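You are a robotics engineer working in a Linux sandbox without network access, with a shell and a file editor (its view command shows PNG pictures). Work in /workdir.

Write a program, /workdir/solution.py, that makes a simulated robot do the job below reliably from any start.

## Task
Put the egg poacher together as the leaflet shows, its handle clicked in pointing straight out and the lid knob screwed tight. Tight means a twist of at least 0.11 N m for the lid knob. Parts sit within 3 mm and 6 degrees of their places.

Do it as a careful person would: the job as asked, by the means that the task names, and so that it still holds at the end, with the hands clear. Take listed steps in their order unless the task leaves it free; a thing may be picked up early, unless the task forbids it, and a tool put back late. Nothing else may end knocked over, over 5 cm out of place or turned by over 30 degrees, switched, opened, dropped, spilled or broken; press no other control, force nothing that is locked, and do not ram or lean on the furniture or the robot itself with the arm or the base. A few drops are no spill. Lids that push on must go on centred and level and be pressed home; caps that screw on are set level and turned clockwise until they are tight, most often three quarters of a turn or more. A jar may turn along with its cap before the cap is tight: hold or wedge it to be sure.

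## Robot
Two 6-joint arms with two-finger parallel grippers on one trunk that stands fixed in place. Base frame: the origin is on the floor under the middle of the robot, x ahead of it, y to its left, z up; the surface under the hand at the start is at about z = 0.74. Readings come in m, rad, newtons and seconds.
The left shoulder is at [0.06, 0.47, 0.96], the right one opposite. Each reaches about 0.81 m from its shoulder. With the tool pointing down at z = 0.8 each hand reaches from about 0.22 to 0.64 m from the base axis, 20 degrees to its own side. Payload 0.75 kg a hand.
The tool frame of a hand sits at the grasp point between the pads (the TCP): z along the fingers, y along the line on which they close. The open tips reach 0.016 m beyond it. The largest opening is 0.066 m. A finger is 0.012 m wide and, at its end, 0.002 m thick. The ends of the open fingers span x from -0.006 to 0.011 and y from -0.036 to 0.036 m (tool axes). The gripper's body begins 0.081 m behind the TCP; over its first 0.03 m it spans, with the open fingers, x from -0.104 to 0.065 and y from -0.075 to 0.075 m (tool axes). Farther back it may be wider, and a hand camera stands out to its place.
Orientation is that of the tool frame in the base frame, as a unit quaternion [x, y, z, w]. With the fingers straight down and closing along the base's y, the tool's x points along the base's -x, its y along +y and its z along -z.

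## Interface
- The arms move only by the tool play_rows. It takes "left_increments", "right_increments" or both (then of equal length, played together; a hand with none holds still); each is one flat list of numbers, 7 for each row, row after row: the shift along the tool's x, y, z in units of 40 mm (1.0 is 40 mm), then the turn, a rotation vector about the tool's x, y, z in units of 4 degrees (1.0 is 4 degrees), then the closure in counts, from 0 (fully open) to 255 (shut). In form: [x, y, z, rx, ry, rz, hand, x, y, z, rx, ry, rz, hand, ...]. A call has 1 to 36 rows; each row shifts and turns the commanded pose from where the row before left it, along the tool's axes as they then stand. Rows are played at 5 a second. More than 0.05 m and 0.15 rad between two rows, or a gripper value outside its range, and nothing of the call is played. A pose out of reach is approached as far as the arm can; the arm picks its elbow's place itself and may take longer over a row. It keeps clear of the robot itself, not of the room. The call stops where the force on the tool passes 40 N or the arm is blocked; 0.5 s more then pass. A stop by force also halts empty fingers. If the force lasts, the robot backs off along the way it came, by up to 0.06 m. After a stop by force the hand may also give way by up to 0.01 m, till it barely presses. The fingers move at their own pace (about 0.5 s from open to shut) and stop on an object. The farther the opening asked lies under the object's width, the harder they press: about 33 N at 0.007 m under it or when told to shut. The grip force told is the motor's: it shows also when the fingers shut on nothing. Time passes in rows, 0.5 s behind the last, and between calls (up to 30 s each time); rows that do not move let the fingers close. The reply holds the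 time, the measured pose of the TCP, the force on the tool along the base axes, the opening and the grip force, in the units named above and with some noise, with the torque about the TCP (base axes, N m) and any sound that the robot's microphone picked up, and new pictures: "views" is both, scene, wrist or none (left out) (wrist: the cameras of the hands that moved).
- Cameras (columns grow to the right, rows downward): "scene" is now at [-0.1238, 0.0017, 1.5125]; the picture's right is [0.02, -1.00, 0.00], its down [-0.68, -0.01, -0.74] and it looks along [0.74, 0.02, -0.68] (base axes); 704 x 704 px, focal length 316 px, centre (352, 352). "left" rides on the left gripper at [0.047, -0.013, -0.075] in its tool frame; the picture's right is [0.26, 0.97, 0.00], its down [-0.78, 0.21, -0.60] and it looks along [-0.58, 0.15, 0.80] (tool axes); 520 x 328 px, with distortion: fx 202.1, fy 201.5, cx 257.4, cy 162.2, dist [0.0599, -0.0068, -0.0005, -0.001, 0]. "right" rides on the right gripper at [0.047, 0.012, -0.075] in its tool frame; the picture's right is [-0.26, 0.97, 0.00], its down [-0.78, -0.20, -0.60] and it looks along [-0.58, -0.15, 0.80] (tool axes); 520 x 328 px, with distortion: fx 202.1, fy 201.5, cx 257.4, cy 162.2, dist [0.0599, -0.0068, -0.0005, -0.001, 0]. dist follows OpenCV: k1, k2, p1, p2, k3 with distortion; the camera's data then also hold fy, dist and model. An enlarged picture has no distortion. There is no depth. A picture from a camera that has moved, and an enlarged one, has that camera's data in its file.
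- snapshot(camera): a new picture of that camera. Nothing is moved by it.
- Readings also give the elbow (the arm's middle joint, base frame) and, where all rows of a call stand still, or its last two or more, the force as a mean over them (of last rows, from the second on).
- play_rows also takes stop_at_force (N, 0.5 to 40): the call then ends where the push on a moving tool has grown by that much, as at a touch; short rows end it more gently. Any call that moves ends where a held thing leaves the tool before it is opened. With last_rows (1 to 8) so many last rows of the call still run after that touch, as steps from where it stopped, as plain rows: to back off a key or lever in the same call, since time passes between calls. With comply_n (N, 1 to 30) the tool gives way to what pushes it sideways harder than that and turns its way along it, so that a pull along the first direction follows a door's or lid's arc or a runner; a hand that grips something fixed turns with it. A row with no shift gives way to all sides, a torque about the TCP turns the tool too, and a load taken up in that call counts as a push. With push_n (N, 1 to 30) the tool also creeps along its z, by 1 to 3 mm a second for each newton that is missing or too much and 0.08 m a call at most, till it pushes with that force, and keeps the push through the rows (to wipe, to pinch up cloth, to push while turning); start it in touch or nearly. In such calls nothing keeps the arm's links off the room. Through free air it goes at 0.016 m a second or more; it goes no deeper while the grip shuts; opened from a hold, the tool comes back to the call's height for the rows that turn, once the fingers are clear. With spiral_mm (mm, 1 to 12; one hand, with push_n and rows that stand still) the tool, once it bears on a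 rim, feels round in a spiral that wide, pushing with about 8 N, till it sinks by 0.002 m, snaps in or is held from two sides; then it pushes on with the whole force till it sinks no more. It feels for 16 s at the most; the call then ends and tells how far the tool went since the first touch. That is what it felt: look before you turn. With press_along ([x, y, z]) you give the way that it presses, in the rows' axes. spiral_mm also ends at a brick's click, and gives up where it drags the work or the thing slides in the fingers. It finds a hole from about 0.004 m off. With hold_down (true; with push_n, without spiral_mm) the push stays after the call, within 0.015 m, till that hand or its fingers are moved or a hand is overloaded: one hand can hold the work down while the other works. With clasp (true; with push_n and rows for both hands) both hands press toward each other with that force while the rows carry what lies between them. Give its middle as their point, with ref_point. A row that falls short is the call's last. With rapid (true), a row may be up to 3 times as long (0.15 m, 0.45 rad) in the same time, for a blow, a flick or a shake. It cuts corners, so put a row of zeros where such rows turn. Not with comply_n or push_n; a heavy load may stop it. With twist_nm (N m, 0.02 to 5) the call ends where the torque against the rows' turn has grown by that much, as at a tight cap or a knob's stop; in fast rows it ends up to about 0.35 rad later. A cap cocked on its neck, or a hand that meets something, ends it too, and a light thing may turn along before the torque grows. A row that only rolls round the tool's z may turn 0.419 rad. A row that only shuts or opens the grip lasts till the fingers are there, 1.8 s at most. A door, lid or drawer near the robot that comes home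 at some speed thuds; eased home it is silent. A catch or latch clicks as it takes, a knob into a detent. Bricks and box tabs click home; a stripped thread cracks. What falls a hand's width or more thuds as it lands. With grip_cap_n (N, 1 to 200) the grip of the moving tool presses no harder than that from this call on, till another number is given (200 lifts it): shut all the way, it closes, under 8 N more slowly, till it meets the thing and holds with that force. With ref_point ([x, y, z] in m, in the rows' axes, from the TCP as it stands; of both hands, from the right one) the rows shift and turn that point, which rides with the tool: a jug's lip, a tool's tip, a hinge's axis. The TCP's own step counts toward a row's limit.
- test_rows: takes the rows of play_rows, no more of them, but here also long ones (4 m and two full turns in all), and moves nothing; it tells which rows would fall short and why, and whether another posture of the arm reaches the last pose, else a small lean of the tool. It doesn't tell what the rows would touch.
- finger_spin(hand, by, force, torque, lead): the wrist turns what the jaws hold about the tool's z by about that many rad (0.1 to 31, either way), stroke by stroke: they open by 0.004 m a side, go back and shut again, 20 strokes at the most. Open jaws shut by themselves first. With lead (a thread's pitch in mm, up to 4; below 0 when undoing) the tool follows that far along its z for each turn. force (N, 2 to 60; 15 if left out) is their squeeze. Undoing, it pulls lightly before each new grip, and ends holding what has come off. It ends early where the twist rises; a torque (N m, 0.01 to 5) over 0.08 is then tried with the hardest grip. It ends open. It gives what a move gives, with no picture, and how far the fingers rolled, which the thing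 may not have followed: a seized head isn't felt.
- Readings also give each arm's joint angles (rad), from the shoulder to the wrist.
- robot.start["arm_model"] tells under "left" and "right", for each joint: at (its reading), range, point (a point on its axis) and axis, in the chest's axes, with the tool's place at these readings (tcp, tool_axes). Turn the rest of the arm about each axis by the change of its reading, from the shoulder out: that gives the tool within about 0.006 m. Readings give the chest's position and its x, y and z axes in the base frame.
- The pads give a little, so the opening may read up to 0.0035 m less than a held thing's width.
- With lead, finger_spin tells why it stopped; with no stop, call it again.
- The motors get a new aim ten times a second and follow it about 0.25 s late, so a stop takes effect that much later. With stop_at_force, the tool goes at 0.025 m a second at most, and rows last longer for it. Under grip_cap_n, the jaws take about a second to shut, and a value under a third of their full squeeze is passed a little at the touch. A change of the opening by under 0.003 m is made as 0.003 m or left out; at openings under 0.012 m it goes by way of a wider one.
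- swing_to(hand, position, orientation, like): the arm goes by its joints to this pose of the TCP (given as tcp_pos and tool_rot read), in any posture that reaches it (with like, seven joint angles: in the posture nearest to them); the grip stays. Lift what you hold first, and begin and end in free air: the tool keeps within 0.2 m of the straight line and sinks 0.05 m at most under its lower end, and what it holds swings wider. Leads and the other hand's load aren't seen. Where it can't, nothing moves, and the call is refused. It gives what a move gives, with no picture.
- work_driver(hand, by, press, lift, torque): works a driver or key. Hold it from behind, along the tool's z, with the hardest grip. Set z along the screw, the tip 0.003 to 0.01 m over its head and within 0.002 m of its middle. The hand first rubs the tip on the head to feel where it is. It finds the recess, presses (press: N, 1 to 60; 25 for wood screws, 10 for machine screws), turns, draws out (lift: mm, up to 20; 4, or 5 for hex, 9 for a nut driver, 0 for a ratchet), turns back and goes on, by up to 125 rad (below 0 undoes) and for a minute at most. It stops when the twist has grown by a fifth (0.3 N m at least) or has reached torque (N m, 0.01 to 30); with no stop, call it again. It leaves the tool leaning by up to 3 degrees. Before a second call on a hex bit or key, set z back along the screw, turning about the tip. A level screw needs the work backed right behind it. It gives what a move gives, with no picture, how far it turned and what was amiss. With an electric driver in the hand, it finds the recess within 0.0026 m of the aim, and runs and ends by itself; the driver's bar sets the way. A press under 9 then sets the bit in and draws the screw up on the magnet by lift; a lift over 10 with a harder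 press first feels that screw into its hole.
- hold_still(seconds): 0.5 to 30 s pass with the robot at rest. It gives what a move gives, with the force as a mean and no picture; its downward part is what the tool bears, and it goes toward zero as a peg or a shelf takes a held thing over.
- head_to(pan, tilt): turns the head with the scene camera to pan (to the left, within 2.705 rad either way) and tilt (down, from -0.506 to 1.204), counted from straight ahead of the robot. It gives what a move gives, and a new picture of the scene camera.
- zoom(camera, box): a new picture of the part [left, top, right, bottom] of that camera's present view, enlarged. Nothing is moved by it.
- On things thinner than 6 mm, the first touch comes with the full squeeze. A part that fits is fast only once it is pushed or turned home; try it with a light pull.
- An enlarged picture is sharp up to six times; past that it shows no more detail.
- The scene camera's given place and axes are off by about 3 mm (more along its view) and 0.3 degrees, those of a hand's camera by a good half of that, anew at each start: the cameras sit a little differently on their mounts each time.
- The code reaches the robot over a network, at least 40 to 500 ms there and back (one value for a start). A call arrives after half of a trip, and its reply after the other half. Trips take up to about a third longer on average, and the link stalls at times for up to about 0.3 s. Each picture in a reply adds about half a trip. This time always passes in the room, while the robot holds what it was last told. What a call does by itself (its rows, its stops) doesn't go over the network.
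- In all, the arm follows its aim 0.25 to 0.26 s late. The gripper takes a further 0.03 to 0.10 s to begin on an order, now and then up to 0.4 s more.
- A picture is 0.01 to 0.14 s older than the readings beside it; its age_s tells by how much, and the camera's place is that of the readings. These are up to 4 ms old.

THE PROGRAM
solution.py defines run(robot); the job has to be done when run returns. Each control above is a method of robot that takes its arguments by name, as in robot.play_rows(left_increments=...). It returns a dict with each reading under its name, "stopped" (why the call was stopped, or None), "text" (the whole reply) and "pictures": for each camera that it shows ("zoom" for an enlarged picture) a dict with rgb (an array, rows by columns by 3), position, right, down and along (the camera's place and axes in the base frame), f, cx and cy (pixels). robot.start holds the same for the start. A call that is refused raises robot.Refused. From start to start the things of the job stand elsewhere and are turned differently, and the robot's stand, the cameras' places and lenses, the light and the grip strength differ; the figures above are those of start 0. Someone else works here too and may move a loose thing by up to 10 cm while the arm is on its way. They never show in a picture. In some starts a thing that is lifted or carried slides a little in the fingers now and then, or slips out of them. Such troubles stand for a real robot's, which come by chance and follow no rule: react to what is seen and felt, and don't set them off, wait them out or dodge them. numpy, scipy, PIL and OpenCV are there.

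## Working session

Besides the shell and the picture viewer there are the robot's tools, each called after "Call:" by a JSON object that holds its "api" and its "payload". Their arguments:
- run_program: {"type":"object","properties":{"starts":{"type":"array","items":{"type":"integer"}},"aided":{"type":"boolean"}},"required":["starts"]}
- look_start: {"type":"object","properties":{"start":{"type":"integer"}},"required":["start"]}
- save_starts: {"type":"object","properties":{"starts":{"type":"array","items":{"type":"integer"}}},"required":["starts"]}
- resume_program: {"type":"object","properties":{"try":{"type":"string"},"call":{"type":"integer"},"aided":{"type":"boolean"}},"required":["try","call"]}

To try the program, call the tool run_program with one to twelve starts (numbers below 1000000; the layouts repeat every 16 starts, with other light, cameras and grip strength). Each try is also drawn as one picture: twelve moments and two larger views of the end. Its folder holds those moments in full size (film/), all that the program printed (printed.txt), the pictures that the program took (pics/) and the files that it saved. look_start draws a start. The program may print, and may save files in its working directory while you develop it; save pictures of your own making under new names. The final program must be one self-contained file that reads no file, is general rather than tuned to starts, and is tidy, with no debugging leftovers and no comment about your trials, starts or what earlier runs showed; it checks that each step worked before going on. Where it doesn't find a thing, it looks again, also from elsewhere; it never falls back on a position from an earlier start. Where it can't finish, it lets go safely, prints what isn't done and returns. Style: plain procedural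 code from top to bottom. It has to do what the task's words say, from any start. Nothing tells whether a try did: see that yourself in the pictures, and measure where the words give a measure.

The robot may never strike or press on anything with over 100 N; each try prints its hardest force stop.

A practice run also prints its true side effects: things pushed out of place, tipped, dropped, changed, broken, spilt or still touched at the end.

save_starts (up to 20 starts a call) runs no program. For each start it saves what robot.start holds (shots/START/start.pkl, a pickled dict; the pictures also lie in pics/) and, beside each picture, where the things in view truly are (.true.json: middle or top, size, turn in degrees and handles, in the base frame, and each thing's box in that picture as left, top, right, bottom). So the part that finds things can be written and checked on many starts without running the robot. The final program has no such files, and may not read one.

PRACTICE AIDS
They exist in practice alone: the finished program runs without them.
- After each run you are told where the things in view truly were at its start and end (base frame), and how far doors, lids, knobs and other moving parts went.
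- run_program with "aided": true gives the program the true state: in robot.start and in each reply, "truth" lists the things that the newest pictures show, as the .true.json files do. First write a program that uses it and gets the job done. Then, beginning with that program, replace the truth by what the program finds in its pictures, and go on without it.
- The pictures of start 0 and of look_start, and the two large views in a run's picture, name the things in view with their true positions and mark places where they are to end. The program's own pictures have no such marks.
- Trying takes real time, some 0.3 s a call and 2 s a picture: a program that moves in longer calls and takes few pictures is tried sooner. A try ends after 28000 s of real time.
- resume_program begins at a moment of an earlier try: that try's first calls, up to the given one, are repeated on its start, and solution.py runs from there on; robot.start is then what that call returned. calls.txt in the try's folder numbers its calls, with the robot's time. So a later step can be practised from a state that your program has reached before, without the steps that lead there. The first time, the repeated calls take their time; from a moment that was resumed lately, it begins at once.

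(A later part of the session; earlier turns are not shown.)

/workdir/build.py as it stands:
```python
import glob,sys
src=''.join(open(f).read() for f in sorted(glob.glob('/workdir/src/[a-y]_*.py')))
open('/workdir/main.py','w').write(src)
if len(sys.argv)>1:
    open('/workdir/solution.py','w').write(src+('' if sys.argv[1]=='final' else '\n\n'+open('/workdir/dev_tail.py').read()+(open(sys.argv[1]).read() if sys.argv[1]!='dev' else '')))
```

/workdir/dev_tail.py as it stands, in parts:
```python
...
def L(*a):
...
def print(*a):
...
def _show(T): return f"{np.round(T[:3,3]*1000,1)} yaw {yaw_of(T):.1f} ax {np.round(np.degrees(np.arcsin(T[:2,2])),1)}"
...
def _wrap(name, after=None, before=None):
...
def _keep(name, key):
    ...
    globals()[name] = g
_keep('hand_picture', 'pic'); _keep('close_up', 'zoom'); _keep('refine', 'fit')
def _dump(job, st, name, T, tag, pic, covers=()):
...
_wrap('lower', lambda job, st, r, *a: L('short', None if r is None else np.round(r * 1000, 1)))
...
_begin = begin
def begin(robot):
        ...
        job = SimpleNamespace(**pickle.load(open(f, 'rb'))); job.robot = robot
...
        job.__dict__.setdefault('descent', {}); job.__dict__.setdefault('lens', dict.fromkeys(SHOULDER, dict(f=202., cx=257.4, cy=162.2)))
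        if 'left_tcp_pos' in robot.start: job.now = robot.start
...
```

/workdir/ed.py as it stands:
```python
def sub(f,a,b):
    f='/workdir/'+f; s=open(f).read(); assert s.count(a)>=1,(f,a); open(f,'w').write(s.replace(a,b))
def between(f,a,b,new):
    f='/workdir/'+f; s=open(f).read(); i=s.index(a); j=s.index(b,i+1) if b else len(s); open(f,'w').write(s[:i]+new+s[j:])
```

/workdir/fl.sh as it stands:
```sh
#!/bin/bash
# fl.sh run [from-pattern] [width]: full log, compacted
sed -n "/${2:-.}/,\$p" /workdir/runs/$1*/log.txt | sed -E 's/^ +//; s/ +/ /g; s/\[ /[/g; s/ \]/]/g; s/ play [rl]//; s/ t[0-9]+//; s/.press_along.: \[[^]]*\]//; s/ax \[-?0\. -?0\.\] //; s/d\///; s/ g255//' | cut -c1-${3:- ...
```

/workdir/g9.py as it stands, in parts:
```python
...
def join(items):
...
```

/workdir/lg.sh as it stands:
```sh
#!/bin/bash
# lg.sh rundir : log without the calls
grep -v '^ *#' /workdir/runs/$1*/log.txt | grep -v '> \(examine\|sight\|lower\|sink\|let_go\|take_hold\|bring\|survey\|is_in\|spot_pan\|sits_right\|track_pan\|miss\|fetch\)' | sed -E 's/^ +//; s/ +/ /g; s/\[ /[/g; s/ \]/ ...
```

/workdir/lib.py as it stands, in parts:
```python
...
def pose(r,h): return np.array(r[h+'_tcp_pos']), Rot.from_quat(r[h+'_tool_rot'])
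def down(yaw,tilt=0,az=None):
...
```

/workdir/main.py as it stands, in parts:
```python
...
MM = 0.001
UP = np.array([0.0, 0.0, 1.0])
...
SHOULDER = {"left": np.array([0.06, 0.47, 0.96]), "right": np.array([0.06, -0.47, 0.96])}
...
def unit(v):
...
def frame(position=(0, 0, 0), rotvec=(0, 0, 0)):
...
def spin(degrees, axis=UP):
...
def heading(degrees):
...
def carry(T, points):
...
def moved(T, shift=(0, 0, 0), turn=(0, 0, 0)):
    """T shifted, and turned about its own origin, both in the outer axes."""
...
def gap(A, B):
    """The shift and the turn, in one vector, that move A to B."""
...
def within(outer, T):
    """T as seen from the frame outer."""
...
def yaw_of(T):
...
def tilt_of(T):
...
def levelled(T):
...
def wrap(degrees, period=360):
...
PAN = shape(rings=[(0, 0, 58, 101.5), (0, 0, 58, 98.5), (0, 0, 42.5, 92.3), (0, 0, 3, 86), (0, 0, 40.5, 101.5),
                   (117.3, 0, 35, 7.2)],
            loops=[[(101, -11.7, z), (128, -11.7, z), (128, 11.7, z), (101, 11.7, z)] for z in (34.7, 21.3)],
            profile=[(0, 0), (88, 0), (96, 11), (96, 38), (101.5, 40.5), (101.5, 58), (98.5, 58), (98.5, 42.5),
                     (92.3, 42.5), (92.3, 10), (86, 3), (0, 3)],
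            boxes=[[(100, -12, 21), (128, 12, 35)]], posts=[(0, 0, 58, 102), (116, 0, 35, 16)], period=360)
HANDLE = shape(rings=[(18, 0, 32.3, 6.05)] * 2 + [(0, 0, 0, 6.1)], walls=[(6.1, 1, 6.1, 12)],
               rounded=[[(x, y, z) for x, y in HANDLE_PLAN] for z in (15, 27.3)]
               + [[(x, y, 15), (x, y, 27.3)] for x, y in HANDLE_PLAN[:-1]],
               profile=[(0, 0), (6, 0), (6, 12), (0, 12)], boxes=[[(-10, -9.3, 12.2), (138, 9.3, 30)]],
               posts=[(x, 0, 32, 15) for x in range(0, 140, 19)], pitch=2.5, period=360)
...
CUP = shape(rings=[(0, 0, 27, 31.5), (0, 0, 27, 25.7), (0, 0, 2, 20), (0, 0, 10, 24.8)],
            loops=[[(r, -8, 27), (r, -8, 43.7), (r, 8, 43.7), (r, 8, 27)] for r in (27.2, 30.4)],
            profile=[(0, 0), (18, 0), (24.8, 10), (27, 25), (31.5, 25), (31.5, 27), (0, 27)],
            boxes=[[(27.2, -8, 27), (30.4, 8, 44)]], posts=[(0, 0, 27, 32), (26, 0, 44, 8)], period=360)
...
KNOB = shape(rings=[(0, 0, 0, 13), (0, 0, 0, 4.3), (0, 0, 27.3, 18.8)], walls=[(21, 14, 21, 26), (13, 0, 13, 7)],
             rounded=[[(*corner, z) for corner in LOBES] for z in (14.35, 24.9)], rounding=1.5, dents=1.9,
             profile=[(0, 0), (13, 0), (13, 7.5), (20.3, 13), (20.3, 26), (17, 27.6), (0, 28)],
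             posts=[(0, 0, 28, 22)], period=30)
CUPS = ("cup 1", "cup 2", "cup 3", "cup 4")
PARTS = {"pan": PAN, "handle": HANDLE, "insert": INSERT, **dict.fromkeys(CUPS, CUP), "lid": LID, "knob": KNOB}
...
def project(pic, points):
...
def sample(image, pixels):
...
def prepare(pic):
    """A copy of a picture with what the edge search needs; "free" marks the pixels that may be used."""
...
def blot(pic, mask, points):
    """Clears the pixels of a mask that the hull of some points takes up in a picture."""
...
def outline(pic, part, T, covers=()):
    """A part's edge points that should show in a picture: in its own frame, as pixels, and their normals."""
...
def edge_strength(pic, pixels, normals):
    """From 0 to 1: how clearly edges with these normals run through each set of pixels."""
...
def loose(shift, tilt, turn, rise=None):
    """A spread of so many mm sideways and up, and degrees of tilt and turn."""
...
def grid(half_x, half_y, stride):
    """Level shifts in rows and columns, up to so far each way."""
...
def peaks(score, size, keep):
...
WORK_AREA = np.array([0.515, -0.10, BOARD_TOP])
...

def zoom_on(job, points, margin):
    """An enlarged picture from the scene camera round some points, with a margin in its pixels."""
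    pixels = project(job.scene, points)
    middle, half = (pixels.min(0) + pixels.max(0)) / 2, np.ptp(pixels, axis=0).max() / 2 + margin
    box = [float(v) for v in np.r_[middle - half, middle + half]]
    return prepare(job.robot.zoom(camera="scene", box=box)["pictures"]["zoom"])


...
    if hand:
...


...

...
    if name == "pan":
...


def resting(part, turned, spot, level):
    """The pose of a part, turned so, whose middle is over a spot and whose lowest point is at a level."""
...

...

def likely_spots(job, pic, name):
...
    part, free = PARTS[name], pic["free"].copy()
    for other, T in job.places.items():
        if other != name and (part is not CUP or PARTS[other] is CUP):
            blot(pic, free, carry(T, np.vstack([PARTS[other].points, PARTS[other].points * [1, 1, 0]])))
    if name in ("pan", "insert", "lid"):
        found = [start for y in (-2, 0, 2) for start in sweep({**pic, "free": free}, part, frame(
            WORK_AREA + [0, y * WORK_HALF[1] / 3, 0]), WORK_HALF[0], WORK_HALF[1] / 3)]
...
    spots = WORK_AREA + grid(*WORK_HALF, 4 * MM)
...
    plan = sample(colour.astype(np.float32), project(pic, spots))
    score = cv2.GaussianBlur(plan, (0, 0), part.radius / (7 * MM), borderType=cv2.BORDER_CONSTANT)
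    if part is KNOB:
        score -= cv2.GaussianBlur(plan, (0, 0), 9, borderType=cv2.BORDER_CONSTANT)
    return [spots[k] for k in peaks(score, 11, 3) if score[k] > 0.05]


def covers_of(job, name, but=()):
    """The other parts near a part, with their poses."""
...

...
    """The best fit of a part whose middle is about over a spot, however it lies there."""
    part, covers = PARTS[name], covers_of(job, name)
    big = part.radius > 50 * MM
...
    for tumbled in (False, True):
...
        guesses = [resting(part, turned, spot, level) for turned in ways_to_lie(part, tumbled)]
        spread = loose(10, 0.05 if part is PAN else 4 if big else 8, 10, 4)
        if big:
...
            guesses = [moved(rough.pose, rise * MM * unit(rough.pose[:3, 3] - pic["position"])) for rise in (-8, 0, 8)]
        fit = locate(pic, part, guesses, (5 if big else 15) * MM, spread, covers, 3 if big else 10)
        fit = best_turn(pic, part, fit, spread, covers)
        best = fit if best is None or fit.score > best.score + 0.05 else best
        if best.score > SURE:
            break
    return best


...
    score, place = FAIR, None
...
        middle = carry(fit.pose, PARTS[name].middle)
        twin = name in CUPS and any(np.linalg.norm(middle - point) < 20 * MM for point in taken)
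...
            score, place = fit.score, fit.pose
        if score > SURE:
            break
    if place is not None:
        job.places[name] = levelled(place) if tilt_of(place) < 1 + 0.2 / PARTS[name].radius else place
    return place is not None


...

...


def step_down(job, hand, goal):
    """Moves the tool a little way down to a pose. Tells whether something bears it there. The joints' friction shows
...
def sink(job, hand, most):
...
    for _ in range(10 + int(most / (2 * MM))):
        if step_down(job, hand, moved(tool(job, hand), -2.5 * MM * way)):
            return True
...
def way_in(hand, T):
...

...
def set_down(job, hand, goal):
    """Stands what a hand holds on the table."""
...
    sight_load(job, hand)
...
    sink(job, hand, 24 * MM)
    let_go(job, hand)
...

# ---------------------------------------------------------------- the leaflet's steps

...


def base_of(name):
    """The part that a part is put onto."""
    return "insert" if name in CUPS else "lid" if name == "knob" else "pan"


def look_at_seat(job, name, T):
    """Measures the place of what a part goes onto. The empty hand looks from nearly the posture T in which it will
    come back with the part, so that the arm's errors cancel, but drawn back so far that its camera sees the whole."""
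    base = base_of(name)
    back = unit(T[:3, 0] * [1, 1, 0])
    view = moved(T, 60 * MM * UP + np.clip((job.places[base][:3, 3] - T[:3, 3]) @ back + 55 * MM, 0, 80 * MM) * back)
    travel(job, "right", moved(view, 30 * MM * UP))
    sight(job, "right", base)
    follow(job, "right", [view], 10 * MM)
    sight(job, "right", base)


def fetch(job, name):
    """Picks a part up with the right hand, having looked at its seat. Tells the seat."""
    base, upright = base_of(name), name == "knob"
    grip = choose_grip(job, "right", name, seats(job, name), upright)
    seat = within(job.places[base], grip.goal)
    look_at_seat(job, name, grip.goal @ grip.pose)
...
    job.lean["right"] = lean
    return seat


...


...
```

```bash
cd /workdir && python3 - <<'E'
from ed import *
# ---- survey side
sub('src/d_survey.py','''def zoom_on(job, points, margin):
    """An enlarged picture from the scene camera round some points, with a margin in its pixels."""
    pixels = project(job.scene, points)
    middle, half = (pixels.min(0) + pixels.max(0)) / 2, np.ptp(pixels, axis=0).max() / 2 + margin
    box = [float(v) for v in np.r_[middle - half, middle + half]]
    return prepare(job.robot.zoom(camera="scene", box=box)["pictures"]["zoom"])


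def close_up(job, name, T):
    """The scene camera's sharpest picture of a part at a pose."""
    return zoom_on(job, carry(T, [PARTS[name].middle]), 58 * job.scene["f"] / 316)
''','''def zoom_on(job, points, margin):
    """An enlarged picture from the scene camera round some points, with a margin in its pixels."""
    pixels = project(job.scene, points)
    middle, half = (pixels.min(0) + pixels.max(0)) / 2, np.ptp(pixels, axis=0).max() / 2 + margin
    box = [float(v) for v in np.r_[middle - half, middle + half]]
    return prepare(job.robot.zoom(camera="scene", box=box)["pictures"]["zoom"])


def close_up(job, spot, hand=None):
    """The sharpest picture of what lies round a spot, from the scene camera or else from a hand's."""
    if hand:
        return hand_picture(job, hand, spot + grid(0.12, 0.12, 0.12).reshape(-1, 3))
    return zoom_on(job, [spot], 58 * job.scene["f"] / 316)
''')
sub('src/d_survey.py','''def resting(part,''','''def support_under(job, name, points):
    """How high a part is borne at some points: by the table, the board, or the pan and what is fitted in it."""
    if name == "pan":
        return surface_under(job, points)
    top = 83 if "lid" in job.seated else 52 if PARTS[name].radius > 50 * MM else 46 if "insert" in job.seated else 3
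    over_pan = np.linalg.norm((points - job.places["pan"][:3, 3])[..., :2], axis=-1) < 0.1
    return np.where(over_pan, job.places["pan"][2, 3] + top * MM, surface_under(job, points))


def resting(part,''')
between('src/d_survey.py','def likely_spots(','def covers_of(','''def likely_spots(job, pic, name):
    """Where a wide picture suggests a part's middle to be, the likeliest first and other parts' places last."""
    part, free = PARTS[name], pic["free"].copy()
    for other, T in job.places.items():
        if other != name and (part is not CUP or PARTS[other] is CUP):
            blot(pic, free, carry(T, np.vstack([PARTS[other].points, PARTS[other].points * [1, 1, 0]])))
    if name in ("pan", "insert", "lid"):
        found = [start for y in (-2, 0, 2) for start in sweep({**pic, "free": free}, part, frame(
            WORK_AREA + [0, y * WORK_HALF[1] / 3, 0]), WORK_HALF[0], WORK_HALF[1] / 3)]
        on_pan = [job.places["pan"][:3, 3] + 50 * MM * UP] if job.seated else []
        return [T[:3, 3] for _, T in sorted(found, key=lambda start: -start[0])[:3]] + on_pan
    spots = WORK_AREA + grid(*WORK_HALF, 4 * MM)
    spots[..., 2] = support_under(job, name, spots) + 15 * MM
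    colour = colour_map(job, pic, part) * (free if part is CUP else 0.25 * pic["free"] + 0.75 * free)
    plan = sample(colour.astype(np.float32), project(pic, spots))
    score = cv2.GaussianBlur(plan, (0, 0), part.radius / (7 * MM), borderType=cv2.BORDER_CONSTANT)
    if part is KNOB:
        score -= cv2.GaussianBlur(plan, (0, 0), 9, borderType=cv2.BORDER_CONSTANT)
    return [spots[k] for k in peaks(score, 11, 3) if score[k] > 0.05]


''')
between('src/d_survey.py','def examine(',None,'''def examine(job, wide, name, spot, hand):
    """The best fit of a part whose middle is about over a spot, however it lies there."""
    part, covers = PARTS[name], covers_of(job, name)
    big = part.radius > 50 * MM
    pic, best = close_up(job, spot + part.middle * [0, 0, 1], hand), None
    for tumbled in (False, True):
        level = float(support_under(job, name, spot)) + (7 * MM if part is HANDLE and not tumbled else 0)
        guesses = [resting(part, turned, spot, level) for turned in ways_to_lie(part, tumbled)]
        spread = loose(10, 0.05 if part is PAN else 4 if big else 8, 10, 4)
        if big:
            rough = best_turn(wide, part, locate(wide, part, guesses, 25 * MM, spread), spread)
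            guesses = [moved(rough.pose, rise * MM * unit(rough.pose[:3, 3] - pic["position"])) for rise in (-8, 0, 8)]
        fit = locate(pic, part, guesses, (5 if big else 15) * MM, spread, covers, 3 if big else 10)
        fit = best_turn(pic, part, fit, spread, covers)
        best = fit if best is None or fit.score > best.score + 0.05 else best
        if best.score > SURE:
            break
    return best


def find(job, wide, name, hand=None):
    """Looks for a loose part in a wide picture and notes its place. Tells whether it was found."""
    taken = [carry(T, PARTS[other].middle) for other, T in job.places.items() if other in CUPS]
    score, place = FAIR, None
    for spot in likely_spots(job, wide, name):
        fit = examine(job, wide, name, spot, hand)
        middle = carry(fit.pose, PARTS[name].middle)
        twin = name in CUPS and any(np.linalg.norm(middle - point) < 20 * MM for point in taken)
        if fit.score > score and not twin and has_its_colour(job, wide, PARTS[name], fit.pose):
            score, place = fit.score, fit.pose
        if score > SURE:
            break
    if place is not None:
        job.places[name] = levelled(place) if tilt_of(place) < 1 + 0.2 / PARTS[name].radius else place
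    return place is not None


def find_from_elsewhere(job, name):
    """Looks for a part from above with the hands' cameras, from one place after the other."""
    for hand, y in (("right", -0.2), ("right", -0.5), ("left", 0.1), ("left", 0.4)):
        follow(job, hand, [frame([0.36, y, 1.07]) @ spin(10, [0, 1, 0]) @ DOWN], 35 * MM)
        found = find(job, hand_picture(job, hand), name, hand)
        park(job, hand)
        if found:
            return True
    return False


def track_pan(job, wide):
    """Finds the pan, with what is fitted to it, round its last place. Tells its close-up."""
    last, spread = job.surveyed["pan"][0], loose(5, 0.05, 3, 0.2)
    for radius, turns in ((20 * MM, range(-6, 7, 3)), (150 * MM, range(-60, 61, 5))):
        put(job, "pan", last)
        rough = locate(wide, assembly(job, wide), [last @ spin(a) for a in turns], radius, spread).pose
        put(job, "pan", rough)
        pic = close_up(job, carry(rough, [0.04, 0, 0.04]))
        fit = locate(pic, assembly(job, pic), [rough @ spin(a) for a in (-2, 0, 2)], 5 * MM, spread)
        if fit.score > FAIR:
            put(job, "pan", levelled(fit.pose))
            return pic
    raise Mishap("the pan is not to be seen")


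def sits_right(job, pic, name):
    """Measures how a fitted part lies, and tells whether that is as the leaflet shows."""
    part, here = PARTS[name], job.places[name]
    fit = locate(pic, part, [here], 5 * MM, loose(3, 3, 4, 0.3), covers_of(job, name))
    if fit.score < FAIR - 0.1:
        return False
    seat = min(seats(job, name), key=lambda T: np.linalg.norm(gap(T, fit.pose) / np.repeat([MM, 0.1], 3)))
    error = gap(seat, fit.pose)
    job.seated[name] = within(job.places["pan"], levelled(fit.pose))
    job.places[name] = levelled(fit.pose)
    turn = abs(np.degrees(error[5])) if part.period > 30 else 0
    return np.linalg.norm(error[:3]) < 3.5 * MM and turn < 4.5 and tilt_of(fit.pose) < (1.5 if part.radius > 0.09 else 5)


def clearness(pic, name, T):
    return edge_strength(pic, *outline(pic, PARTS[name], T)[1:])


def survey(job):
    """Parks the hands and brings the places of all parts up to date. Of the parts that were fitted last, those
    that do not sit right count as loose again."""
    for hand in SHOULDER:
        park(job, hand)
    wide = zoom_on(job, WORK_AREA + np.array([-1, 1])[:, None] * [*WORK_HALF, 0], 0)
    job.board = find_board(wide).pose
    job.places = {name: T for name, (T, clear) in job.surveyed.items()
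                  if name not in job.seated and clearness(wide, name, T) > 0.8 * clear}
    if job.seated:
        pic, last = track_pan(job, wide), list(job.seated)[-1]
        for name in [name for name in job.seated if PARTS[name] is PARTS[last]]:
            job.doubted.discard(name)
            if not sits_right(job, pic, name):
                job.doubted.add(name)
                if name not in ("handle", "knob") and job.tries[name] < 3:
                    del job.seated[name], job.places[name]
    for name in ("pan", "insert", "lid", "handle", *CUPS, "knob"):
        if name not in job.places and not find(job, wide, name) and not find_from_elsewhere(job, name):
            raise Mishap(f"the {name} is not to be seen")
        job.surveyed[name] = job.places[name], clearness(wide, name, job.places[name])
''')
# ---- arms: sink along the slant
sub('src/e_arms.py','''    """Lets the tool go on straight down, by so much at most. Tells whether it has come to be borne."""
    floor = tool(job, hand)[2, 3] - most
''','''    """Lets the tool go on down, by so much at most. Tells whether it has come to be borne."""
    floor, way = tool(job, hand)[2, 3] - most, slant(hand, tool(job, hand))
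''')
sub('src/e_arms.py','moved(tool(job, hand), -2.5 * MM * UP)):','moved(tool(job, hand), -2.5 * MM * way)):')
sub('src/e_arms.py','def step_down(','''def slant(hand, T):
    """The line on which to come down to a pose of the tool: from a little farther out, so that the shoulder and the
    elbow both keep turning."""
    return UP + 0.12 * heading(bearing(hand, T))


def step_down(''')
sub('src/g_handling.py','''    """The line on which to come down to a pose of the tool: from a little farther out, so that shoulder and elbow
    both keep turning, and along the gap between the fingers."""
    way = UP + 0.12 * heading(bearing(hand, T))
    return unit(way - T[2, 1] * T[:3, 1])''','''    """The slant, kept to the gap between the fingers."""
    return unit(slant(hand, T) - T[2, 1] * T[:3, 1])''')
sub('src/g_handling.py','''    travel(job, hand, moved(holding(job, hand, goal), 60 * MM * UP))
    sight_load(job, hand)
    lower(job, hand, moved(holding(job, hand, goal), 8 * MM * UP), UP)
''','''    way = slant(hand, holding(job, hand, goal))
    travel(job, hand, moved(holding(job, hand, goal), 55 * MM * way))
    sight_load(job, hand)
    lower(job, hand, moved(holding(job, hand, goal), 8 * MM * way), way)
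''')
open('src/h_steps.py','w').write('''

# ---------------------------------------------------------------- the leaflet's steps

# How far over its seat a part meets the seat's rim, and how far over it the part has surely gone past that rim.
RIM = {"handle": 12.4 * MM, "insert": 15.5 * MM, **dict.fromkeys(CUPS, 20 * MM), "lid": 7 * MM, "knob": 11 * MM}
PAST_RIM = {"handle": 6 * MM, "insert": 4 * MM, **dict.fromkeys(CUPS, 5 * MM), "lid": 3.2 * MM, "knob": 8 * MM}


def base_of(name):
    """The part that a part is put onto."""
    return "insert" if name in CUPS else "lid" if name == "knob" else "pan"


def look_at_seat(job, name, T):
    """Measures the place of what a part goes onto. The empty hand looks from nearly the posture T in which it will
    come back with the part, so that the arm's errors cancel, but drawn back so far that its camera sees the whole."""
    base = base_of(name)
    back = unit(T[:3, 0] * [1, 1, 0])
    view = moved(T, 60 * MM * UP + np.clip((job.places[base][:3, 3] - T[:3, 3]) @ back + 55 * MM, 0, 80 * MM) * back)
    travel(job, "right", moved(view, 30 * MM * UP))
    sight(job, "right", base)
    follow(job, "right", [view], 10 * MM)
    sight(job, "right", base)


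def fetch(job, name):
    """Picks a part up with the right hand, having looked at its seat. Tells the seat."""
    base, upright = base_of(name), name == "knob"
    grip = choose_grip(job, "right", name, seats(job, name), upright)
    seat = within(job.places[base], grip.goal)
    look_at_seat(job, name, grip.goal @ grip.pose)
    seat, lean = job.places[base] @ seat, job.lean["right"]
    pick_up(job, "right", name, seat[None], upright)
    job.lean["right"] = lean
    return seat


def load_pose(job):
    return tool(job, "right") @ job.grasp["right"]


def spot_pan(job, radius):
    """The pan's close-up and its fit, within radius of where the last survey found it, with the hand over it."""
    last = job.surveyed["pan"][0]
    pic = close_up(job, carry(last, [0.04, 0, 0.04]))
    load = last @ within(job.places["pan"], load_pose(job))
    return pic, locate(pic, PAN, [last], radius, loose(5, 0.05, 1, 0.1), [(PARTS[job.held["right"]], load)])


def miss(job, seat):
    """How far beside its seat the scene camera shows the held part to be."""
    name = job.held["right"]
    pic, pan = spot_pan(job, 12 * MM)
    base, seat, load = (pan.pose @ within(job.places["pan"], T) for T in (job.places[base_of(name)], seat, load_pose(job)))
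    covers = [(PARTS[base_of(name)], base)] if name != "knob" else []
    fit = locate(pic, PARTS[name], [load], 8 * MM, loose(4, 1, 1, 0.3), covers)
    return np.clip(gap(seat, fit.pose)[:3] * [1, 1, 0], -10 * MM, 10 * MM)


def press(job, force, steps, **options):
    """Plays steps while the right hand presses straight down."""
    return play(job, "right", steps, push_n=force, press_along=[float(v) for v in -tool(job, "right")[2, :3]], **options)


def is_in(job, seat):
    """Whether the held part has gone past its seat's rim. If not, it may have slid in the fingers: so it looks."""
    if load_pose(job)[2, 3] - seat[2, 3] > PAST_RIM[job.held["right"]]:
        sight_load(job, "right")
    return load_pose(job)[2, 3] - seat[2, 3] < PAST_RIM[job.held["right"]]


def put_on(job, name):
    """Fetches a part and brings it down into its seat. Where it catches on the rim, it feels for the opening or
    tries again with a better aim. Tells the seat."""
    seat = aim = fetch(job, name)
    for attempt in range(5):
        over = moved(aim, (RIM[name] + 4 * MM) * UP)
        way = slant("right", holding(job, "right", over))
        (rise_to if attempt else travel)(job, "right", moved(holding(job, "right", over), 60 * MM * way))
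        if attempt == 0:
            pan = spot_pan(job, 6 * MM)[1]
            if pan.score < 0.35 or np.linalg.norm(gap(job.surveyed["pan"][0], pan.pose)[:3]) > 2.5 * MM:
                raise Mishap("the pan has been moved")
        sight_load(job, "right")
        if np.linalg.norm(lower(job, "right", holding(job, "right", over), way)[:2]) > 1.5 * MM and attempt < 2:
            continue
        sink(job, "right", RIM[name] + 12 * MM)
        if name != "lid" and name not in CUPS and not is_in(job, seat):
            press(job, 6, np.zeros((4, 6)), spiral_mm=5)
        if is_in(job, seat):
            return seat
        aim = moved(seat, gap(seat, load_pose(job))[:3] * [1, 1, 0] - miss(job, seat))
    raise Mishap(f"the {name} does not go into its seat")


def note_seated(job, name, seat):
    job.held["right"], job.places[name], job.seated[name] = None, seat, within(job.places["pan"], seat)


def click_in_handle(job):
    """Sets the handle's peg into the pan's lug and presses, harder each time, till it is heard to snap in."""
    seat = put_on(job, "handle")
    for force in (14, 20, 25, 30, 30):
        press(job, force, np.zeros((8, 6)))
        if "heard" in job.now["text"]:
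            note_seated(job, "handle", seat)
            return let_go(job, "right")
    raise Mishap("the handle does not click in")


def roll(degrees, rows):
    """Steps that turn the tool about its own axis, clockwise as seen from behind it."""
    return np.tile([0, 0, 0, 0, 0, np.radians(degrees) / rows], (rows, 1))


def grip_knob_anew(job, at):
    """Eases off, opens the fingers, turns them back by whole lobes to about a roll of the wrist, and grips again."""
    follow(job, "right", [moved(tool(job, "right"), 5 * MM * UP)])
    set_fingers(job, "right", 56 * MM)
    play(job, "right", roll(30 * round((at - roll_of("right", tool(job, "right"))) / 30), 12))
    height = tool(job, "right")[2, 3] - job.places["knob"][2, 3]
    if not 36 * MM < set_fingers(job, "right", 0.0) < 44 * MM or not 17 * MM < height < 39 * MM:
        raise Mishap("the right hand has lost its grip on the knob")


def tighten_knob(job):
    """Screws the gripped knob down, stroke by stroke, till the twist rises. Then it tightens it slowly, pressing so
    that the lid cannot turn along, and does so once more to see that it turns no farther."""
    for _ in range(14):
        stroke = 120 - roll_of("right", tool(job, "right"))
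        stopped = press(job, 5, roll(stroke, max(1, min(36, round(stroke / 6.5)))), twist_nm=0.08)
        for _ in range(3 if stopped else 0):
            grip_knob_anew(job, 0)
            before = yaw_of(tool(job, "right"))
            press(job, 10, np.zeros((6, 6)))
            if "torque grew" not in (press(job, 10, roll(36, 36), twist_nm=0.17) or ""):
                break
            if wrap(before - yaw_of(tool(job, "right"))) < 7:
                job.tight = True
                return let_go(job, "right")
        grip_knob_anew(job, -120)
    raise Mishap("the knob does not get tight")


def next_step(job):
    """Does the next thing that the leaflet asks for, or that makes way for it."""
    if from_shoulder("right", job.places["pan"][:3, 3]) > 0.535 and "lid" not in job.seated:
        goal, crowd, kept_free = work_spot(job)
        return shift(job, crowd[0], kept_free) if crowd else draw_pan(job, goal)
    if "knob" in job.seated:
        take_hold(job, "right", "knob", job.places["knob"][None], upright=True)
        job.held["right"] = None
        return tighten_knob(job)
    name = next(name for name in PARTS if name != "pan" and name not in job.seated)
    choices = [cup for cup in CUPS if cup not in job.seated] if name in CUPS else [name]
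    cost, name = min((choose_grip(job, "right", name, seats(job, name), name == "knob").cost, name) for name in choices)
    if cost > 10 * (1 + job.shifts[name]):
        job.shifts[name] += 1
        return shift(job, name)
    job.tries[name] += 1
    if name == "handle":
        return click_in_handle(job)
    note_seated(job, name, put_on(job, name))
    return tighten_knob(job) if name == "knob" else let_go(job, "right")


def clear_hands(job):
    """Stands what a hand still holds on a free place of the table, and takes the hands up and away."""
    for hand, name in job.held.items():
        if name and name != "pan" and job.now[hand + "_opening"] > 1 * MM:
            rise_to(job, hand, moved(tool(job, hand), 50 * MM * UP))
            sight_load(job, hand)
            job.places[name] = tool(job, hand) @ job.grasp[hand]
            goals = free_spot(job, hand, name)[0]
            ends = np.array([holding(job, hand, goal) for goal in goals])
            set_down(job, hand, goals[strain(job, hand, ends, 0.05, posts_round(job, name)).argmin()])
        elif np.linalg.norm(gap(tool(job, hand), PARKED[hand])[:3]) > 0.04:
            let_go(job, hand)


def recover(job):
    """Clears the hands after a mishap. A part that cannot be stood on the table is at last let go where it is."""
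    for attempt in range(4):
        try:
            return clear_hands(job)
        except (Mishap, job.robot.Refused) as mishap:
            print("While clearing the hands:", mishap)
            if attempt > 0:
                job.held = dict.fromkeys(SHOULDER)


def begin(robot):
    job = SimpleNamespace(robot=robot, now=robot.start, places={}, surveyed={}, seated={}, doubted=set(), tight=False,
                          tries=dict.fromkeys(PARTS, 0), shifts=dict.fromkeys(PARTS, 0),
                          mount={}, mount_told={}, lens={}, descent={}, grasp={},
                          held=dict.fromkeys(SHOULDER), opening=dict.fromkeys(SHOULDER, OPEN),
                          lean=dict.fromkeys(SHOULDER, np.zeros(2)),
                          lean_spread=dict.fromkeys(SHOULDER, np.radians(4) ** 2 * np.eye(2)))
    for hand in SHOULDER:
        measure_mount(job, hand, robot.start["pictures"][hand])
    job.scene = act(job, "head_to", pan=-0.1, tilt=0.86)["pictures"]["scene"]
    return job


def run(robot):
    job, mishaps = begin(robot), 0
    for _ in range(60):
        try:
            survey(job)
            if job.tight:
                break
            next_step(job)
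        except (Mishap, robot.Refused) as mishap:
            print("Mishap:", mishap)
            mishaps += 1
            recover(job)
            if mishaps > 12:
                break
    undone = [f"the {name} is not fitted" for name in PARTS if name != "pan" and name not in job.seated]
    undone += [f"the {name} may not sit right" for name in job.doubted if name in job.seated]
    undone += [] if job.tight else ["the knob is not tight"]
    print("Not done: " + "; ".join(undone) if undone else "The egg poacher is put together.")
''')
# ---- dev harness
between('dev_tail.py',"for _f in ('take_hold'","_begin = begin",'''for _f in ('take_hold', 'sink', 'set_down', 'shift', 'draw_pan', 'put_on', 'click_in_handle', 'tighten_knob', 'fetch', 'clear_hands', 'find_from_elsewhere'): _wrap(_f)
def _truth(name): return ' '.join(f"{t['name'].split()[-1]}{t['centre']}y{t['yaw']}t{t['tilt']}" for t in _last.get('truth', []) if t['name'].split()[-1] in ('pan', name.split()[0]))
_wrap('let_go')
_wrap('is_in', lambda job, st, r, seat: L('off seat', r, np.round(gap(seat, load_pose(job)) * [1000, 1000, 1000, 57, 57, 57], 1)))
_wrap('miss', lambda job, st, r, seat: L('miss', np.round(r * 1000, 1), _truth(job.held['right'])))
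def _a_spot(job, st, r, *a): L(_dump(job, st, 'pan', r[1].pose, 'spot', r[0]), f'{r[1].score:.2f}', np.round(gap(job.surveyed['pan'][0], r[1].pose)[:3] * 1000, 1))
_wrap('spot_pan', _a_spot, _light)
def _a_sits(job, st, r, pic, name):
    T = _last['locate'].pose; seat = min(seats(job, name), key=lambda S: np.linalg.norm(gap(S, T) / np.repeat([MM, 0.1], 3)))
    L(_dump(job, st, name, T, 'sits', pic, covers_of(job, name)), r, np.round(gap(seat, T) * [1000, 1000, 1000, 57, 57, 57], 1))
_keep('locate', 'locate'); _wrap('sits_right', _a_sits, _light)
_wrap('track_pan', lambda job, st, r, *a: L('pan', _show(job.places['pan']), f"{_last['locate'].score:.2f}", _truth('pan')))
''')
sub('dev_tail.py',"        job.__dict__.setdefault('descent', {});","        for k, v in dict(doubted=set(), tight=False, tries=dict.fromkeys(PARTS, 0), shifts=dict.fromkeys(PARTS, 0)).items(): job.__dict__.setdefault(k, v)\n        job.__dict__.setdefault('descent', {});")
sub('dev_tail.py',"_keep('zoom_on', 'zoom')","_keep('close_up', 'zoom')")
sub('lg.sh',r"\|survey\)",r"\|survey\|is_in\|spot_pan\|sits_right\|track_pan\|miss\|fetch\)")
E
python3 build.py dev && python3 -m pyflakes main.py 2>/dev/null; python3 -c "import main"
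```

```text
(no output)
```

```bash
cd /workdir && python3 - <<'E'
from ed import *
between('src/d_survey.py','def sits_right(','def clearness(','''def check_seat(job, pic, name):
    """Measures how a fitted part lies. If that is not as the leaflet shows, it counts as loose again, unless it is
    fast or has been laid in three times; then it is noted as doubtful."""
    part = PARTS[name]
    fit = locate(pic, part, [job.places[name]], 5 * MM, loose(3, 3, 4, 0.3), covers_of(job, name))
    error = min((gap(seat, fit.pose) for seat in seats(job, name)), key=lambda e: np.linalg.norm(e * np.repeat([100, 1], 3)))
    turn = abs(np.degrees(error[5])) if part.period > 30 else 0
    level = tilt_of(fit.pose) < (1.5 if part.radius > 90 * MM else 5)
    job.doubted.discard(name)
    if fit.score > 0.4 and np.linalg.norm(error[:3]) < 3.5 * MM and turn < 4.5 and level:
        job.places[name] = levelled(fit.pose)
        job.seated[name] = within(job.places["pan"], job.places[name])
    elif name in ("handle", "knob") or job.tries[name] >= 3:
        job.doubted.add(name)
    else:
        del job.seated[name], job.places[name]
        if fit.score > FAIR:
            job.places[name] = fit.pose


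''')
between('src/d_survey.py','    """Parks the hands and brings','    for hand in SHOULDER:\n        park','''    """Parks the hands, checks the parts that were fitted last, and brings the places of all parts up to date."""
''')
between('src/d_survey.py','            job.doubted.discard(name)\n            if not sits','    for name in ("pan", "insert"','            check_seat(job, pic, name)\n')
sub('dev_tail.py',"_wrap('sits_right'","_wrap('check_seat'")
sub('dev_tail.py',"covers_of(job, name)), r, np.round(gap(seat, T)","covers_of(job, name)), name in job.seated and name not in job.doubted, np.round(gap(seat, T)")
sub('lg.sh','sits_right','check_seat')
E
python3 build.py dev
```

```text
(no output)
```

Call:
{"api": "resume_program", "payload": {"try": "015_start0", "call": 680, "aided": true}}

```text
start 0: the program ran to its end; ended at 1388 s after 90 calls; force stops 0; side effects: none; picture: runs/021_start0/film.png
truly, at the start (base frame, m): poacher insert middle [0.562, 0.318, 0.766], turned -122.0 degrees; poaching cup middle [0.426, 0.056, 0.774], turned 170.0 degrees; poaching cup middle [0.325, 0.166, 0.762], turned 41.0 degrees; poaching cup middle [0.33, -0.002, 0.762], turned 60.0 degrees; poaching cup middle [0.403, -0.134, 0.774], turned -114.0 degrees; glass poacher lid middle [0.683, -0.492, 0.782], turned -144.0 degrees; lid knob middle [0.373, -0.246, 0.757], turned -115.0 degrees; pan handle middle [0.425, -0.388, 0.775], turned -90.0 degrees; beech pastry board middle [0.55, -0.12, 0.756], turned -90.0 degrees; poacher pan middle [0.59, -0.088, 0.781], turned -90.0 degrees
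truly, at the end (base frame, m): poacher insert middle [0.527, -0.23, 0.808], turned -176.0 degrees; poaching cup middle [0.488, -0.196, 0.795], turned 141.0 degrees; poaching cup middle [0.56, -0.19, 0.795], turned 46.0 degrees; poaching cup middle [0.566, -0.264, 0.795], turned -39.0 degrees; poaching cup middle [0.493, -0.269, 0.795], turned -132.0 degrees; glass poacher lid middle [0.525, -0.232, 0.836], turned -126.0 degrees; lid knob middle [0.525, -0.232, 0.872], turned -94.0 degrees; pan handle middle [0.538, -0.415, 0.791], turned -86.0 degrees; pepper pot middle [0.305, -0.805, 0.773], turned -90.0 degrees; salt pot middle [0.305, -0.885, 0.773], turned -90.0 degrees
The egg poacher is put together.
```

```bash
cd /workdir && ./lg.sh 021 && ./fl.sh 021 '> tighten' 170 | grep 'twist\|n6 \|g39' | sed -E "s/d\[-?0\. -?0\. -?0\.\] //; s/[(',)]//g" | tail -22
```

```text
RESUME /workdir/runs/016_start0/state_680.pkl 0.0
STATE 680 real 1499s
pan [518.3 -224.3 751.6] yaw -85.4 0.71 
001_sits_lid score 0.75 True [-0.1 0.2 0.1 0.2 -0. 0.4]
> put_on knob
002_see_lid score 0.63 [523.7 -227.2 802.7] yaw 20.1 moved [5.5 -3.1 -0.] [0. 0. 0.1] lean [1.8 -1.6]
003_see_lid score 0.72 [523. -226.9 805.2] yaw 19.7 moved [-0.7 0.3 2.5] [0. 0. -0.4] lean [2. -1.5]
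004_see_knob score 0.72 [369.6 -246.6 738.6] yaw -0.6 ax [-54.1 7.8] moved [-7. -9.2 -13.6] [-3.9 2.2 1.7] lean [2. -1.5]
005_see_knob score 0.58 [369.4 -247.9 740.2] yaw -3.6 ax [-53.7 10.6] moved [-0.2 -1.3 1.6] [-0.4 -0.5 -3.2] lean [2. -1.5]
short [0.1 0.2 0.1]
006_load_knob score 0.62 grasp changed [-0.7 0.1 0.4] [-0. 0.2 -0.2]
007_spot_pan score 0.41 0.41 [0. -1. 0.]
008_load_knob score 0.58 grasp changed [-0.2 -0.1 0.2] [0. -0.7 -0.2]
short [-0.5 0.5 -0.6]
off seat True [-0.9 -0.4 3.3 0.2 -0.3 -0.2]
off seat True [-0.9 -0.4 3.3 0.2 -0.3 -0.2]
> tighten_knob
STATE 767 real 2036s
pan [519.5 -224. 751.7] yaw -85.8 0.67 
009_sits_knob score 0.75 True [0.4 -0.3 0. 0.2 -0.1 4.1]
PRINT The egg poacher is put together.
END real 2042s
#730 n12 g39 -> [521.1 -227.4 885.3] yaw 147.1 ax [-0.6 -2.5] F[-0.3 -1.2 1.4] M[-0.04 0.06 0.] op 56.2 
#732 n36 -> [524.4 -228.7 883.9] yaw -92.4 ax [-1.5 -2.7] F[-1.8 -2.6 9.] M[0.22 -0.41 0.02] op 40.5 {push_n: 5  twist_nm: 0.08} 
#734 n4 g39 -> [521.9 -227.1 884.5] yaw -92.4 ax [-1.1 -2.7] F[-1. 0.4 1.1] M[-0.03 -0.05 0.02] op 55.5 
#735 n12 g39 -> [521. -226.9 881.7] yaw 147.2 ax [-0.6 -2.6] F[-2.5 0.2 -0.4] M[-0.03 -0.11 0.01] op 55.5 
#737 n36 -> [524.4 -228.9 880.2] yaw -92.4 ax [-1.4 -2.9] F[0.1 -0.7 11.1] M[0.05 -0.48 0.03] op 39.2 {push_n: 5  twist_nm: 0.08} 
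#739 n4 g39 -> [521.4 -228.2 880.4] yaw -92.5 ax [-0.6 -2.8] F[-6.5 -3.3 -0.5] M[0.02 -0.16 -0.01] op 56.1 
#740 n12 g39 -> [521.4 -226.7 879.8] yaw 147.1 ax [-0.7 -2.8] F[-2.1 -0.2 -0.1] M[0. -0.11 0.03] op 56.1 
#742 n36 -> [524.5 -229.8 878.6] yaw -92.8 ax [-1.2 -2.7] F[-0.9 -0.4 8.] M[0.07 -0.51 0.01] op 39.0 {push_n: 5  twist_nm: 0.08} 
#744 n4 g39 -> [520.9 -227.1 878.7] yaw -92.8 ax [-0.6 -2.5] F[-6.2 -4.2 -0.1] M[0.04 -0.2 0.] op 56.1 
#745 n12 g39 -> [521.2 -226.5 879.4] yaw 147.0 ax [-0.5 -2.7] F[-0.3 0.5 1.4] M[-0.02 0.09 0.] op 56.1 
#747 n36 -> [525. -229.2 878.2] yaw -92.4 ax [-1.4 -2.9] F[-1.1 -2.7 6.8] M[0.1 -0.85 0.01] op 39.4 {push_n: 5  twist_nm: 0.08} 
#749 n4 g39 -> [520.4 -227.1 878.4] yaw -92.8 ax [-0.3 -2.7] F[-2.9 -2.6 0.1] M[0.07 0.07 0.] op 55.4 
#750 n12 g39 -> [521.9 -226.6 878.4] yaw 146.6 ax [-0.7 -2.7] F[2.1 0.9 2.4] M[-0.1 0.15 0.04] op 55.4 
#752 n36 -> [525.3 -227.1 877.9] yaw 21.1 ax [-1.6 -2.7] F[-5.6 -3.3 -2.3] M[0.19 -0.37 -0.08] op 38.7 {push_n: 5  twist_nm: 0.08} stopped in row 20 ri
#754 n4 g39 -> [524.8 -226.9 879.8] yaw 21.3 ax [-1.5 -2.6] F[-0.2 -0.3 -1.2] M[-0.04 0.05 -0.02] op 55.7 
#755 n12 g39 -> [525. -227.1 880.4] yaw 21.3 ax [-1.5 -2.6] F[0.4 0.4 -0.8] M[-0.06 0.07 0.02] op 55.7 
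#757 n6 -> [527.5 -225.3 879.7] yaw 21.5 ax [-2.3 -3.2] F[-1.3 -1.4 13.] M[0.12 0.42 0.03] op 39.8 {push_n: 10 } 
#758 n36 -> [527.2 -226.1 880.3] yaw 8.8 ax [-2.4 -3.2] F[-4.7 -2.7 0.1] M[0.26 -0.25 -0.08] op 39.8 {push_n: 10  twist_nm: 0.17} stopped in row 16 rig
#760 n4 g39 -> [526.7 -226.4 882.6] yaw 9.6 ax [-2.2 -3.1] F[0.9 -0.1 -0.7] M[0.01 -0.06 0.02] op 55.8 
#761 n12 g39 -> [526.3 -226.5 882.5] yaw 39.4 ax [-2.1 -3.1] F[-4.3 -3.2 -2.2] M[0.15 -0.13 -0.03] op 55.8 
#763 n6 -> [528.1 -225. 882.3] yaw 39.3 ax [-2.6 -3.6] F[-3.2 -1.8 12.5] M[-0.03 0.41 0.06] op 40.4 {push_n: 10 } 
#764 n36 -> [527.8 -224.9 882.7] yaw 37.6 ax [-2.8 -3.6] F[-4.8 -2.8 0.6] M[0.19 -0.23 -0.01] op 40.4 {push_n: 10  twist_nm: 0.17} stopped in row 5 rig
```

```bash
cd /workdir && python3 - <<'E'
from ed import *
between('src/h_steps.py','    follow(job, "right", [moved(tool(job, "right"), 5 * MM * UP)])\n    set_fingers(job, "right", 56','    set_fingers(job, "right", 56','''    sunk = job.places["knob"][2, 3] + 28 * MM - tool(job, "right")[2, 3]
    follow(job, "right", [moved(tool(job, "right"), (6 * MM + np.clip(sunk, 0, 5 * MM)) * UP)])
''')
sub('src/h_steps.py','stopped = press(job, 5, roll(','stopped = press(job, 4, roll(')
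sub('src/h_steps.py','not 17 * MM < height < 39 * MM','not 15 * MM < height < 39 * MM')
E
python3 build.py dev
```

```text
(no output)
```

Call:
{"api": "run_program", "payload": {"starts": [1,2,3,4], "aided": true}}

```text
start 1: the program ran to its end; ended at 1028 s after 638 calls; force stops 0; side effects: none; picture: runs/022_start1/film.png
truly, at the start (base frame, m): poacher insert middle [0.677, 0.305, 0.766], turned -167.0 degrees; poaching cup middle [0.354, 0.308, 0.762], turned -5.0 degrees; poaching cup middle [0.33, 0.213, 0.762], turned 139.0 degrees; poaching cup middle [0.34, 0.013, 0.762], turned 58.0 degrees; poaching cup middle [0.413, -0.203, 0.774], turned -12.0 degrees; glass poacher lid middle [0.602, -0.476, 0.785], turned 57.0 degrees; lid knob middle [0.335, -0.083, 0.754], turned -163.0 degrees; pan handle middle [0.425, -0.338, 0.775], turned -90.0 degrees; beech pastry board middle [0.55, -0.07, 0.756], turned -90.0 degrees; poacher pan middle [0.59, -0.038, 0.781], turned -90.0 degrees
truly, at the end (base frame, m): poacher insert middle [0.469, -0.143, 0.808], turned -178.0 degrees; poaching cup middle [0.216, -0.013, 0.762], turned 0.0 degrees; poaching cup middle [0.433, -0.18, 0.795], turned -133.0 degrees; poaching cup middle [0.431, -0.108, 0.795], turned 138.0 degrees; poaching cup middle [0.507, -0.178, 0.795], turned -42.0 degrees; glass poacher lid middle [0.602, -0.476, 0.785], turned 57.0 degrees; lid knob middle [0.335, -0.083, 0.754], turned -163.0 degrees; pan handle middle [0.476, -0.326, 0.791], turned -89.0 degrees; poacher pan middle [0.471, -0.155, 0.781], turned -88.0 degrees; beech pastry board middle [0.55, -0.07, 0.756], turned -90.0 degrees
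Mishap: the right hand has missed the pan
Mishap: the right hand does not get down to the cup 1
Mishap: the right hand does not get down to the cup 1
Mishap: the cup 3 is not where it was
Mishap: the cup 3 is not where it was
Mishap: the cup 3 is not where it was
Mishap: the cup 3 is not where it was
Mishap: the cup 3 is not where it was
Mishap: the cup 3 is not where it was
Mishap: the cup 3 is not where it was
Mishap: the cup 3 is not where it was
Mishap: the cup 3 is not where it was
Mishap: the cup 3 is not where it was
Not done: the cup 3 is not fitted; the lid is not fitted; the knob is not fitted; the knob is not tight

start 2: the program ran to its end; ended at 1236 s after 795 calls; force stops 0; side effects: none; picture: runs/022_start2/film.png
truly, at the start (base frame, m): poacher insert middle [0.655, 0.273, 0.766], turned -10.0 degrees; poaching cup middle [0.339, 0.29, 0.762], turned 103.0 degrees; poaching cup middle [0.458, 0.333, 0.766], turned -52.0 degrees; poaching cup middle [0.328, -0.163, 0.762], turned 82.0 degrees; poaching cup middle [0.353, 0.033, 0.762], turned -143.0 degrees; glass poacher lid middle [0.6, -0.44, 0.785], turned -90.0 degrees; lid knob middle [0.505, -0.247, 0.766], turned 117.0 degrees; pan handle middle [0.425, -0.388, 0.775], turned -90.0 degrees; beech pastry board middle [0.55, -0.12, 0.756], turned -90.0 degrees; poacher pan middle [0.59, -0.088, 0.781], turned -90.0 degrees
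truly, at the end (base frame, m): poacher insert middle [0.456, -0.183, 0.808], turned -1.0 degrees; poaching cup middle [0.494, -0.146, 0.795], turned 45.0 degrees; poaching cup middle [0.492, -0.22, 0.795], turned -44.0 degrees; poaching cup middle [0.42, -0.145, 0.795], turned 133.0 degrees; poaching cup middle [0.418, -0.219, 0.795], turned -137.0 degrees; glass poacher lid middle [0.458, -0.183, 0.836], turned -80.0 degrees; lid knob middle [0.458, -0.183, 0.872], turned 112.0 degrees; pan handle middle [0.455, -0.367, 0.791], turned -90.0 degrees; pepper pot middle [0.305, -0.805, 0.773], turned -90.0 degrees; salt pot middle [0.305, -0.885, 0.773], turned -90.0 degrees
Mishap: the right hand was stopped: stopped in row 7 (right hand): the held thing left the tool; the commanded pose is now the measured one
Mishap: the right hand was stopped: stopped in row 5 (right hand): the held thing left the tool; the commanded pose is now the measured one
Mishap: the right hand has lost its grip on the knob
The egg poacher is put together.

start 3: the program ran to its end; ended at 1323 s after 810 calls; force stops 0; side effects: none; picture: runs/022_start3/film.png
truly, at the start (base frame, m): poacher insert middle [0.656, 0.236, 0.766], turned 177.0 degrees; poaching cup middle [0.478, 0.309, 0.774], turned -173.0 degrees; poaching cup middle [0.449, 0.209, 0.774], turned -21.0 degrees; poaching cup middle [0.327, 0.18, 0.762], turned 150.0 degrees; poaching cup middle [0.341, -0.3, 0.762], turned -136.0 degrees; glass poacher lid middle [0.687, -0.49, 0.782], turned -62.0 degrees; lid knob middle [0.352, -0.067, 0.754], turned -166.0 degrees; pan handle middle [0.425, -0.388, 0.775], turned -90.0 degrees; beech pastry board middle [0.55, -0.12, 0.756],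 turned -90.0 degrees; poacher pan middle [0.59, -0.088, 0.781], turned -90.0 degrees
truly, at the end (base frame, m): poacher insert middle [0.442, -0.182, 0.808], turned 175.0 degrees; poaching cup middle [0.481, -0.148, 0.795], turned 41.0 degrees; poaching cup middle [0.475, -0.222, 0.795], turned -51.0 degrees; poaching cup middle [0.408, -0.142, 0.795], turned 131.0 degrees; poaching cup middle [0.402, -0.216, 0.795], turned -140.0 degrees; glass poacher lid middle [0.443, -0.181, 0.836], turned -45.0 degrees; lid knob middle [0.443, -0.181, 0.872], turned 157.0 degrees; pan handle middle [0.429, -0.365, 0.791], turned -94.0 degrees; pepper pot middle [0.305, -0.805, 0.773], turned -90.0 degrees; salt pot middle [0.305, -0.885, 0.773], turned -90.0 degrees
Mishap: the handle does not click in
Mishap: the left hand was stopped: stopped in row 7 (left hand): the held thing left the tool; the commanded pose is now the measured one
Mishap: the left hand does not get down to the insert
Mishap: the right hand does not get down to the insert
Mishap: the right hand has lost its grip on the knob
The egg poacher is put together.

start 4: the program ran to its end; ended at 1339 s after 721 calls; force stops 0; side effects: none; picture: runs/022_start4/film.png
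truly, at the start (base frame, m): poacher insert middle [0.574, 0.191, 0.766], turned 68.0 degrees; poaching cup middle [0.372, 0.206, 0.767], turned 167.0 degrees; poaching cup middle [0.344, 0.004, 0.762], turned -96.0 degrees; poaching cup middle [0.432, -0.078, 0.774], turned 87.0 degrees; poaching cup middle [0.328, -0.223, 0.762], turned 96.0 degrees; glass poacher lid middle [0.667, -0.557, 0.782], turned 85.0 degrees; lid knob middle [0.337, -0.392, 0.754], turned -31.0 degrees; pan handle middle [0.425, -0.438, 0.775], turned -90.0 degrees; beech pastry board middle [0.55, -0.17, 0.756], turned -90.0 degrees; poacher pan middle [0.59, -0.138, 0.781], turned -90.0 degrees
truly, at the end (base frame, m): poacher insert middle [0.574, 0.191, 0.766], turned 68.0 degrees; poaching cup middle [0.372, 0.206, 0.767], turned 167.0 degrees; poaching cup middle [0.344, 0.004, 0.762], turned -96.0 degrees; poaching cup middle [0.432, -0.078, 0.774], turned 87.0 degrees; poaching cup middle [0.328, -0.223, 0.762], turned 96.0 degrees; glass poacher lid middle [0.668, -0.557, 0.782], turned 85.0 degrees; lid knob middle [0.337, -0.392, 0.754], turned -31.0 degrees; pan handle middle [0.31, -0.606, 0.75], turned 148.0 degrees; pepper pot middle [0.305, -0.855, 0.773], turned -90.0 degrees; red checked napkin middle [0.497, -0.974, 0.76], its own corners [[0.551, -0.905, 0.741], [0.599, -0.99, 0.741], [0.378, -1.065, 0.746], [0.36, -0.989, 0.741]], 27% lying open; poacher pan middle [0.489, -0.255, 0.781], turned -96.0 degrees
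Mishap: the handle does not click in
Mishap: the handle does not click in
Mishap: the handle does not click in
While clearing the hands: the right hand was stopped: stopped in row 4 (right hand): the held thing left the tool; the commanded pose is now the measured one
Mishap: the pan has been moved
Mishap: the pan has been moved
Mishap: the pan has been moved
Mishap: the pan has been moved
Mishap: the pan has been moved
Mishap: the pan has been moved
Mishap: the pan has been moved
Mishap: the pan has been moved
Mishap: the pan has been moved
Mishap: the pan has been moved
Not done: the handle is not fitted; the insert is not fitted; the cup 1 is not fitted; the cup 2 is not fitted; the cup 3 is not fitted; the cup 4 is not fitted; the lid is not fitted; the knob is not fitted; the knob is not tight
```

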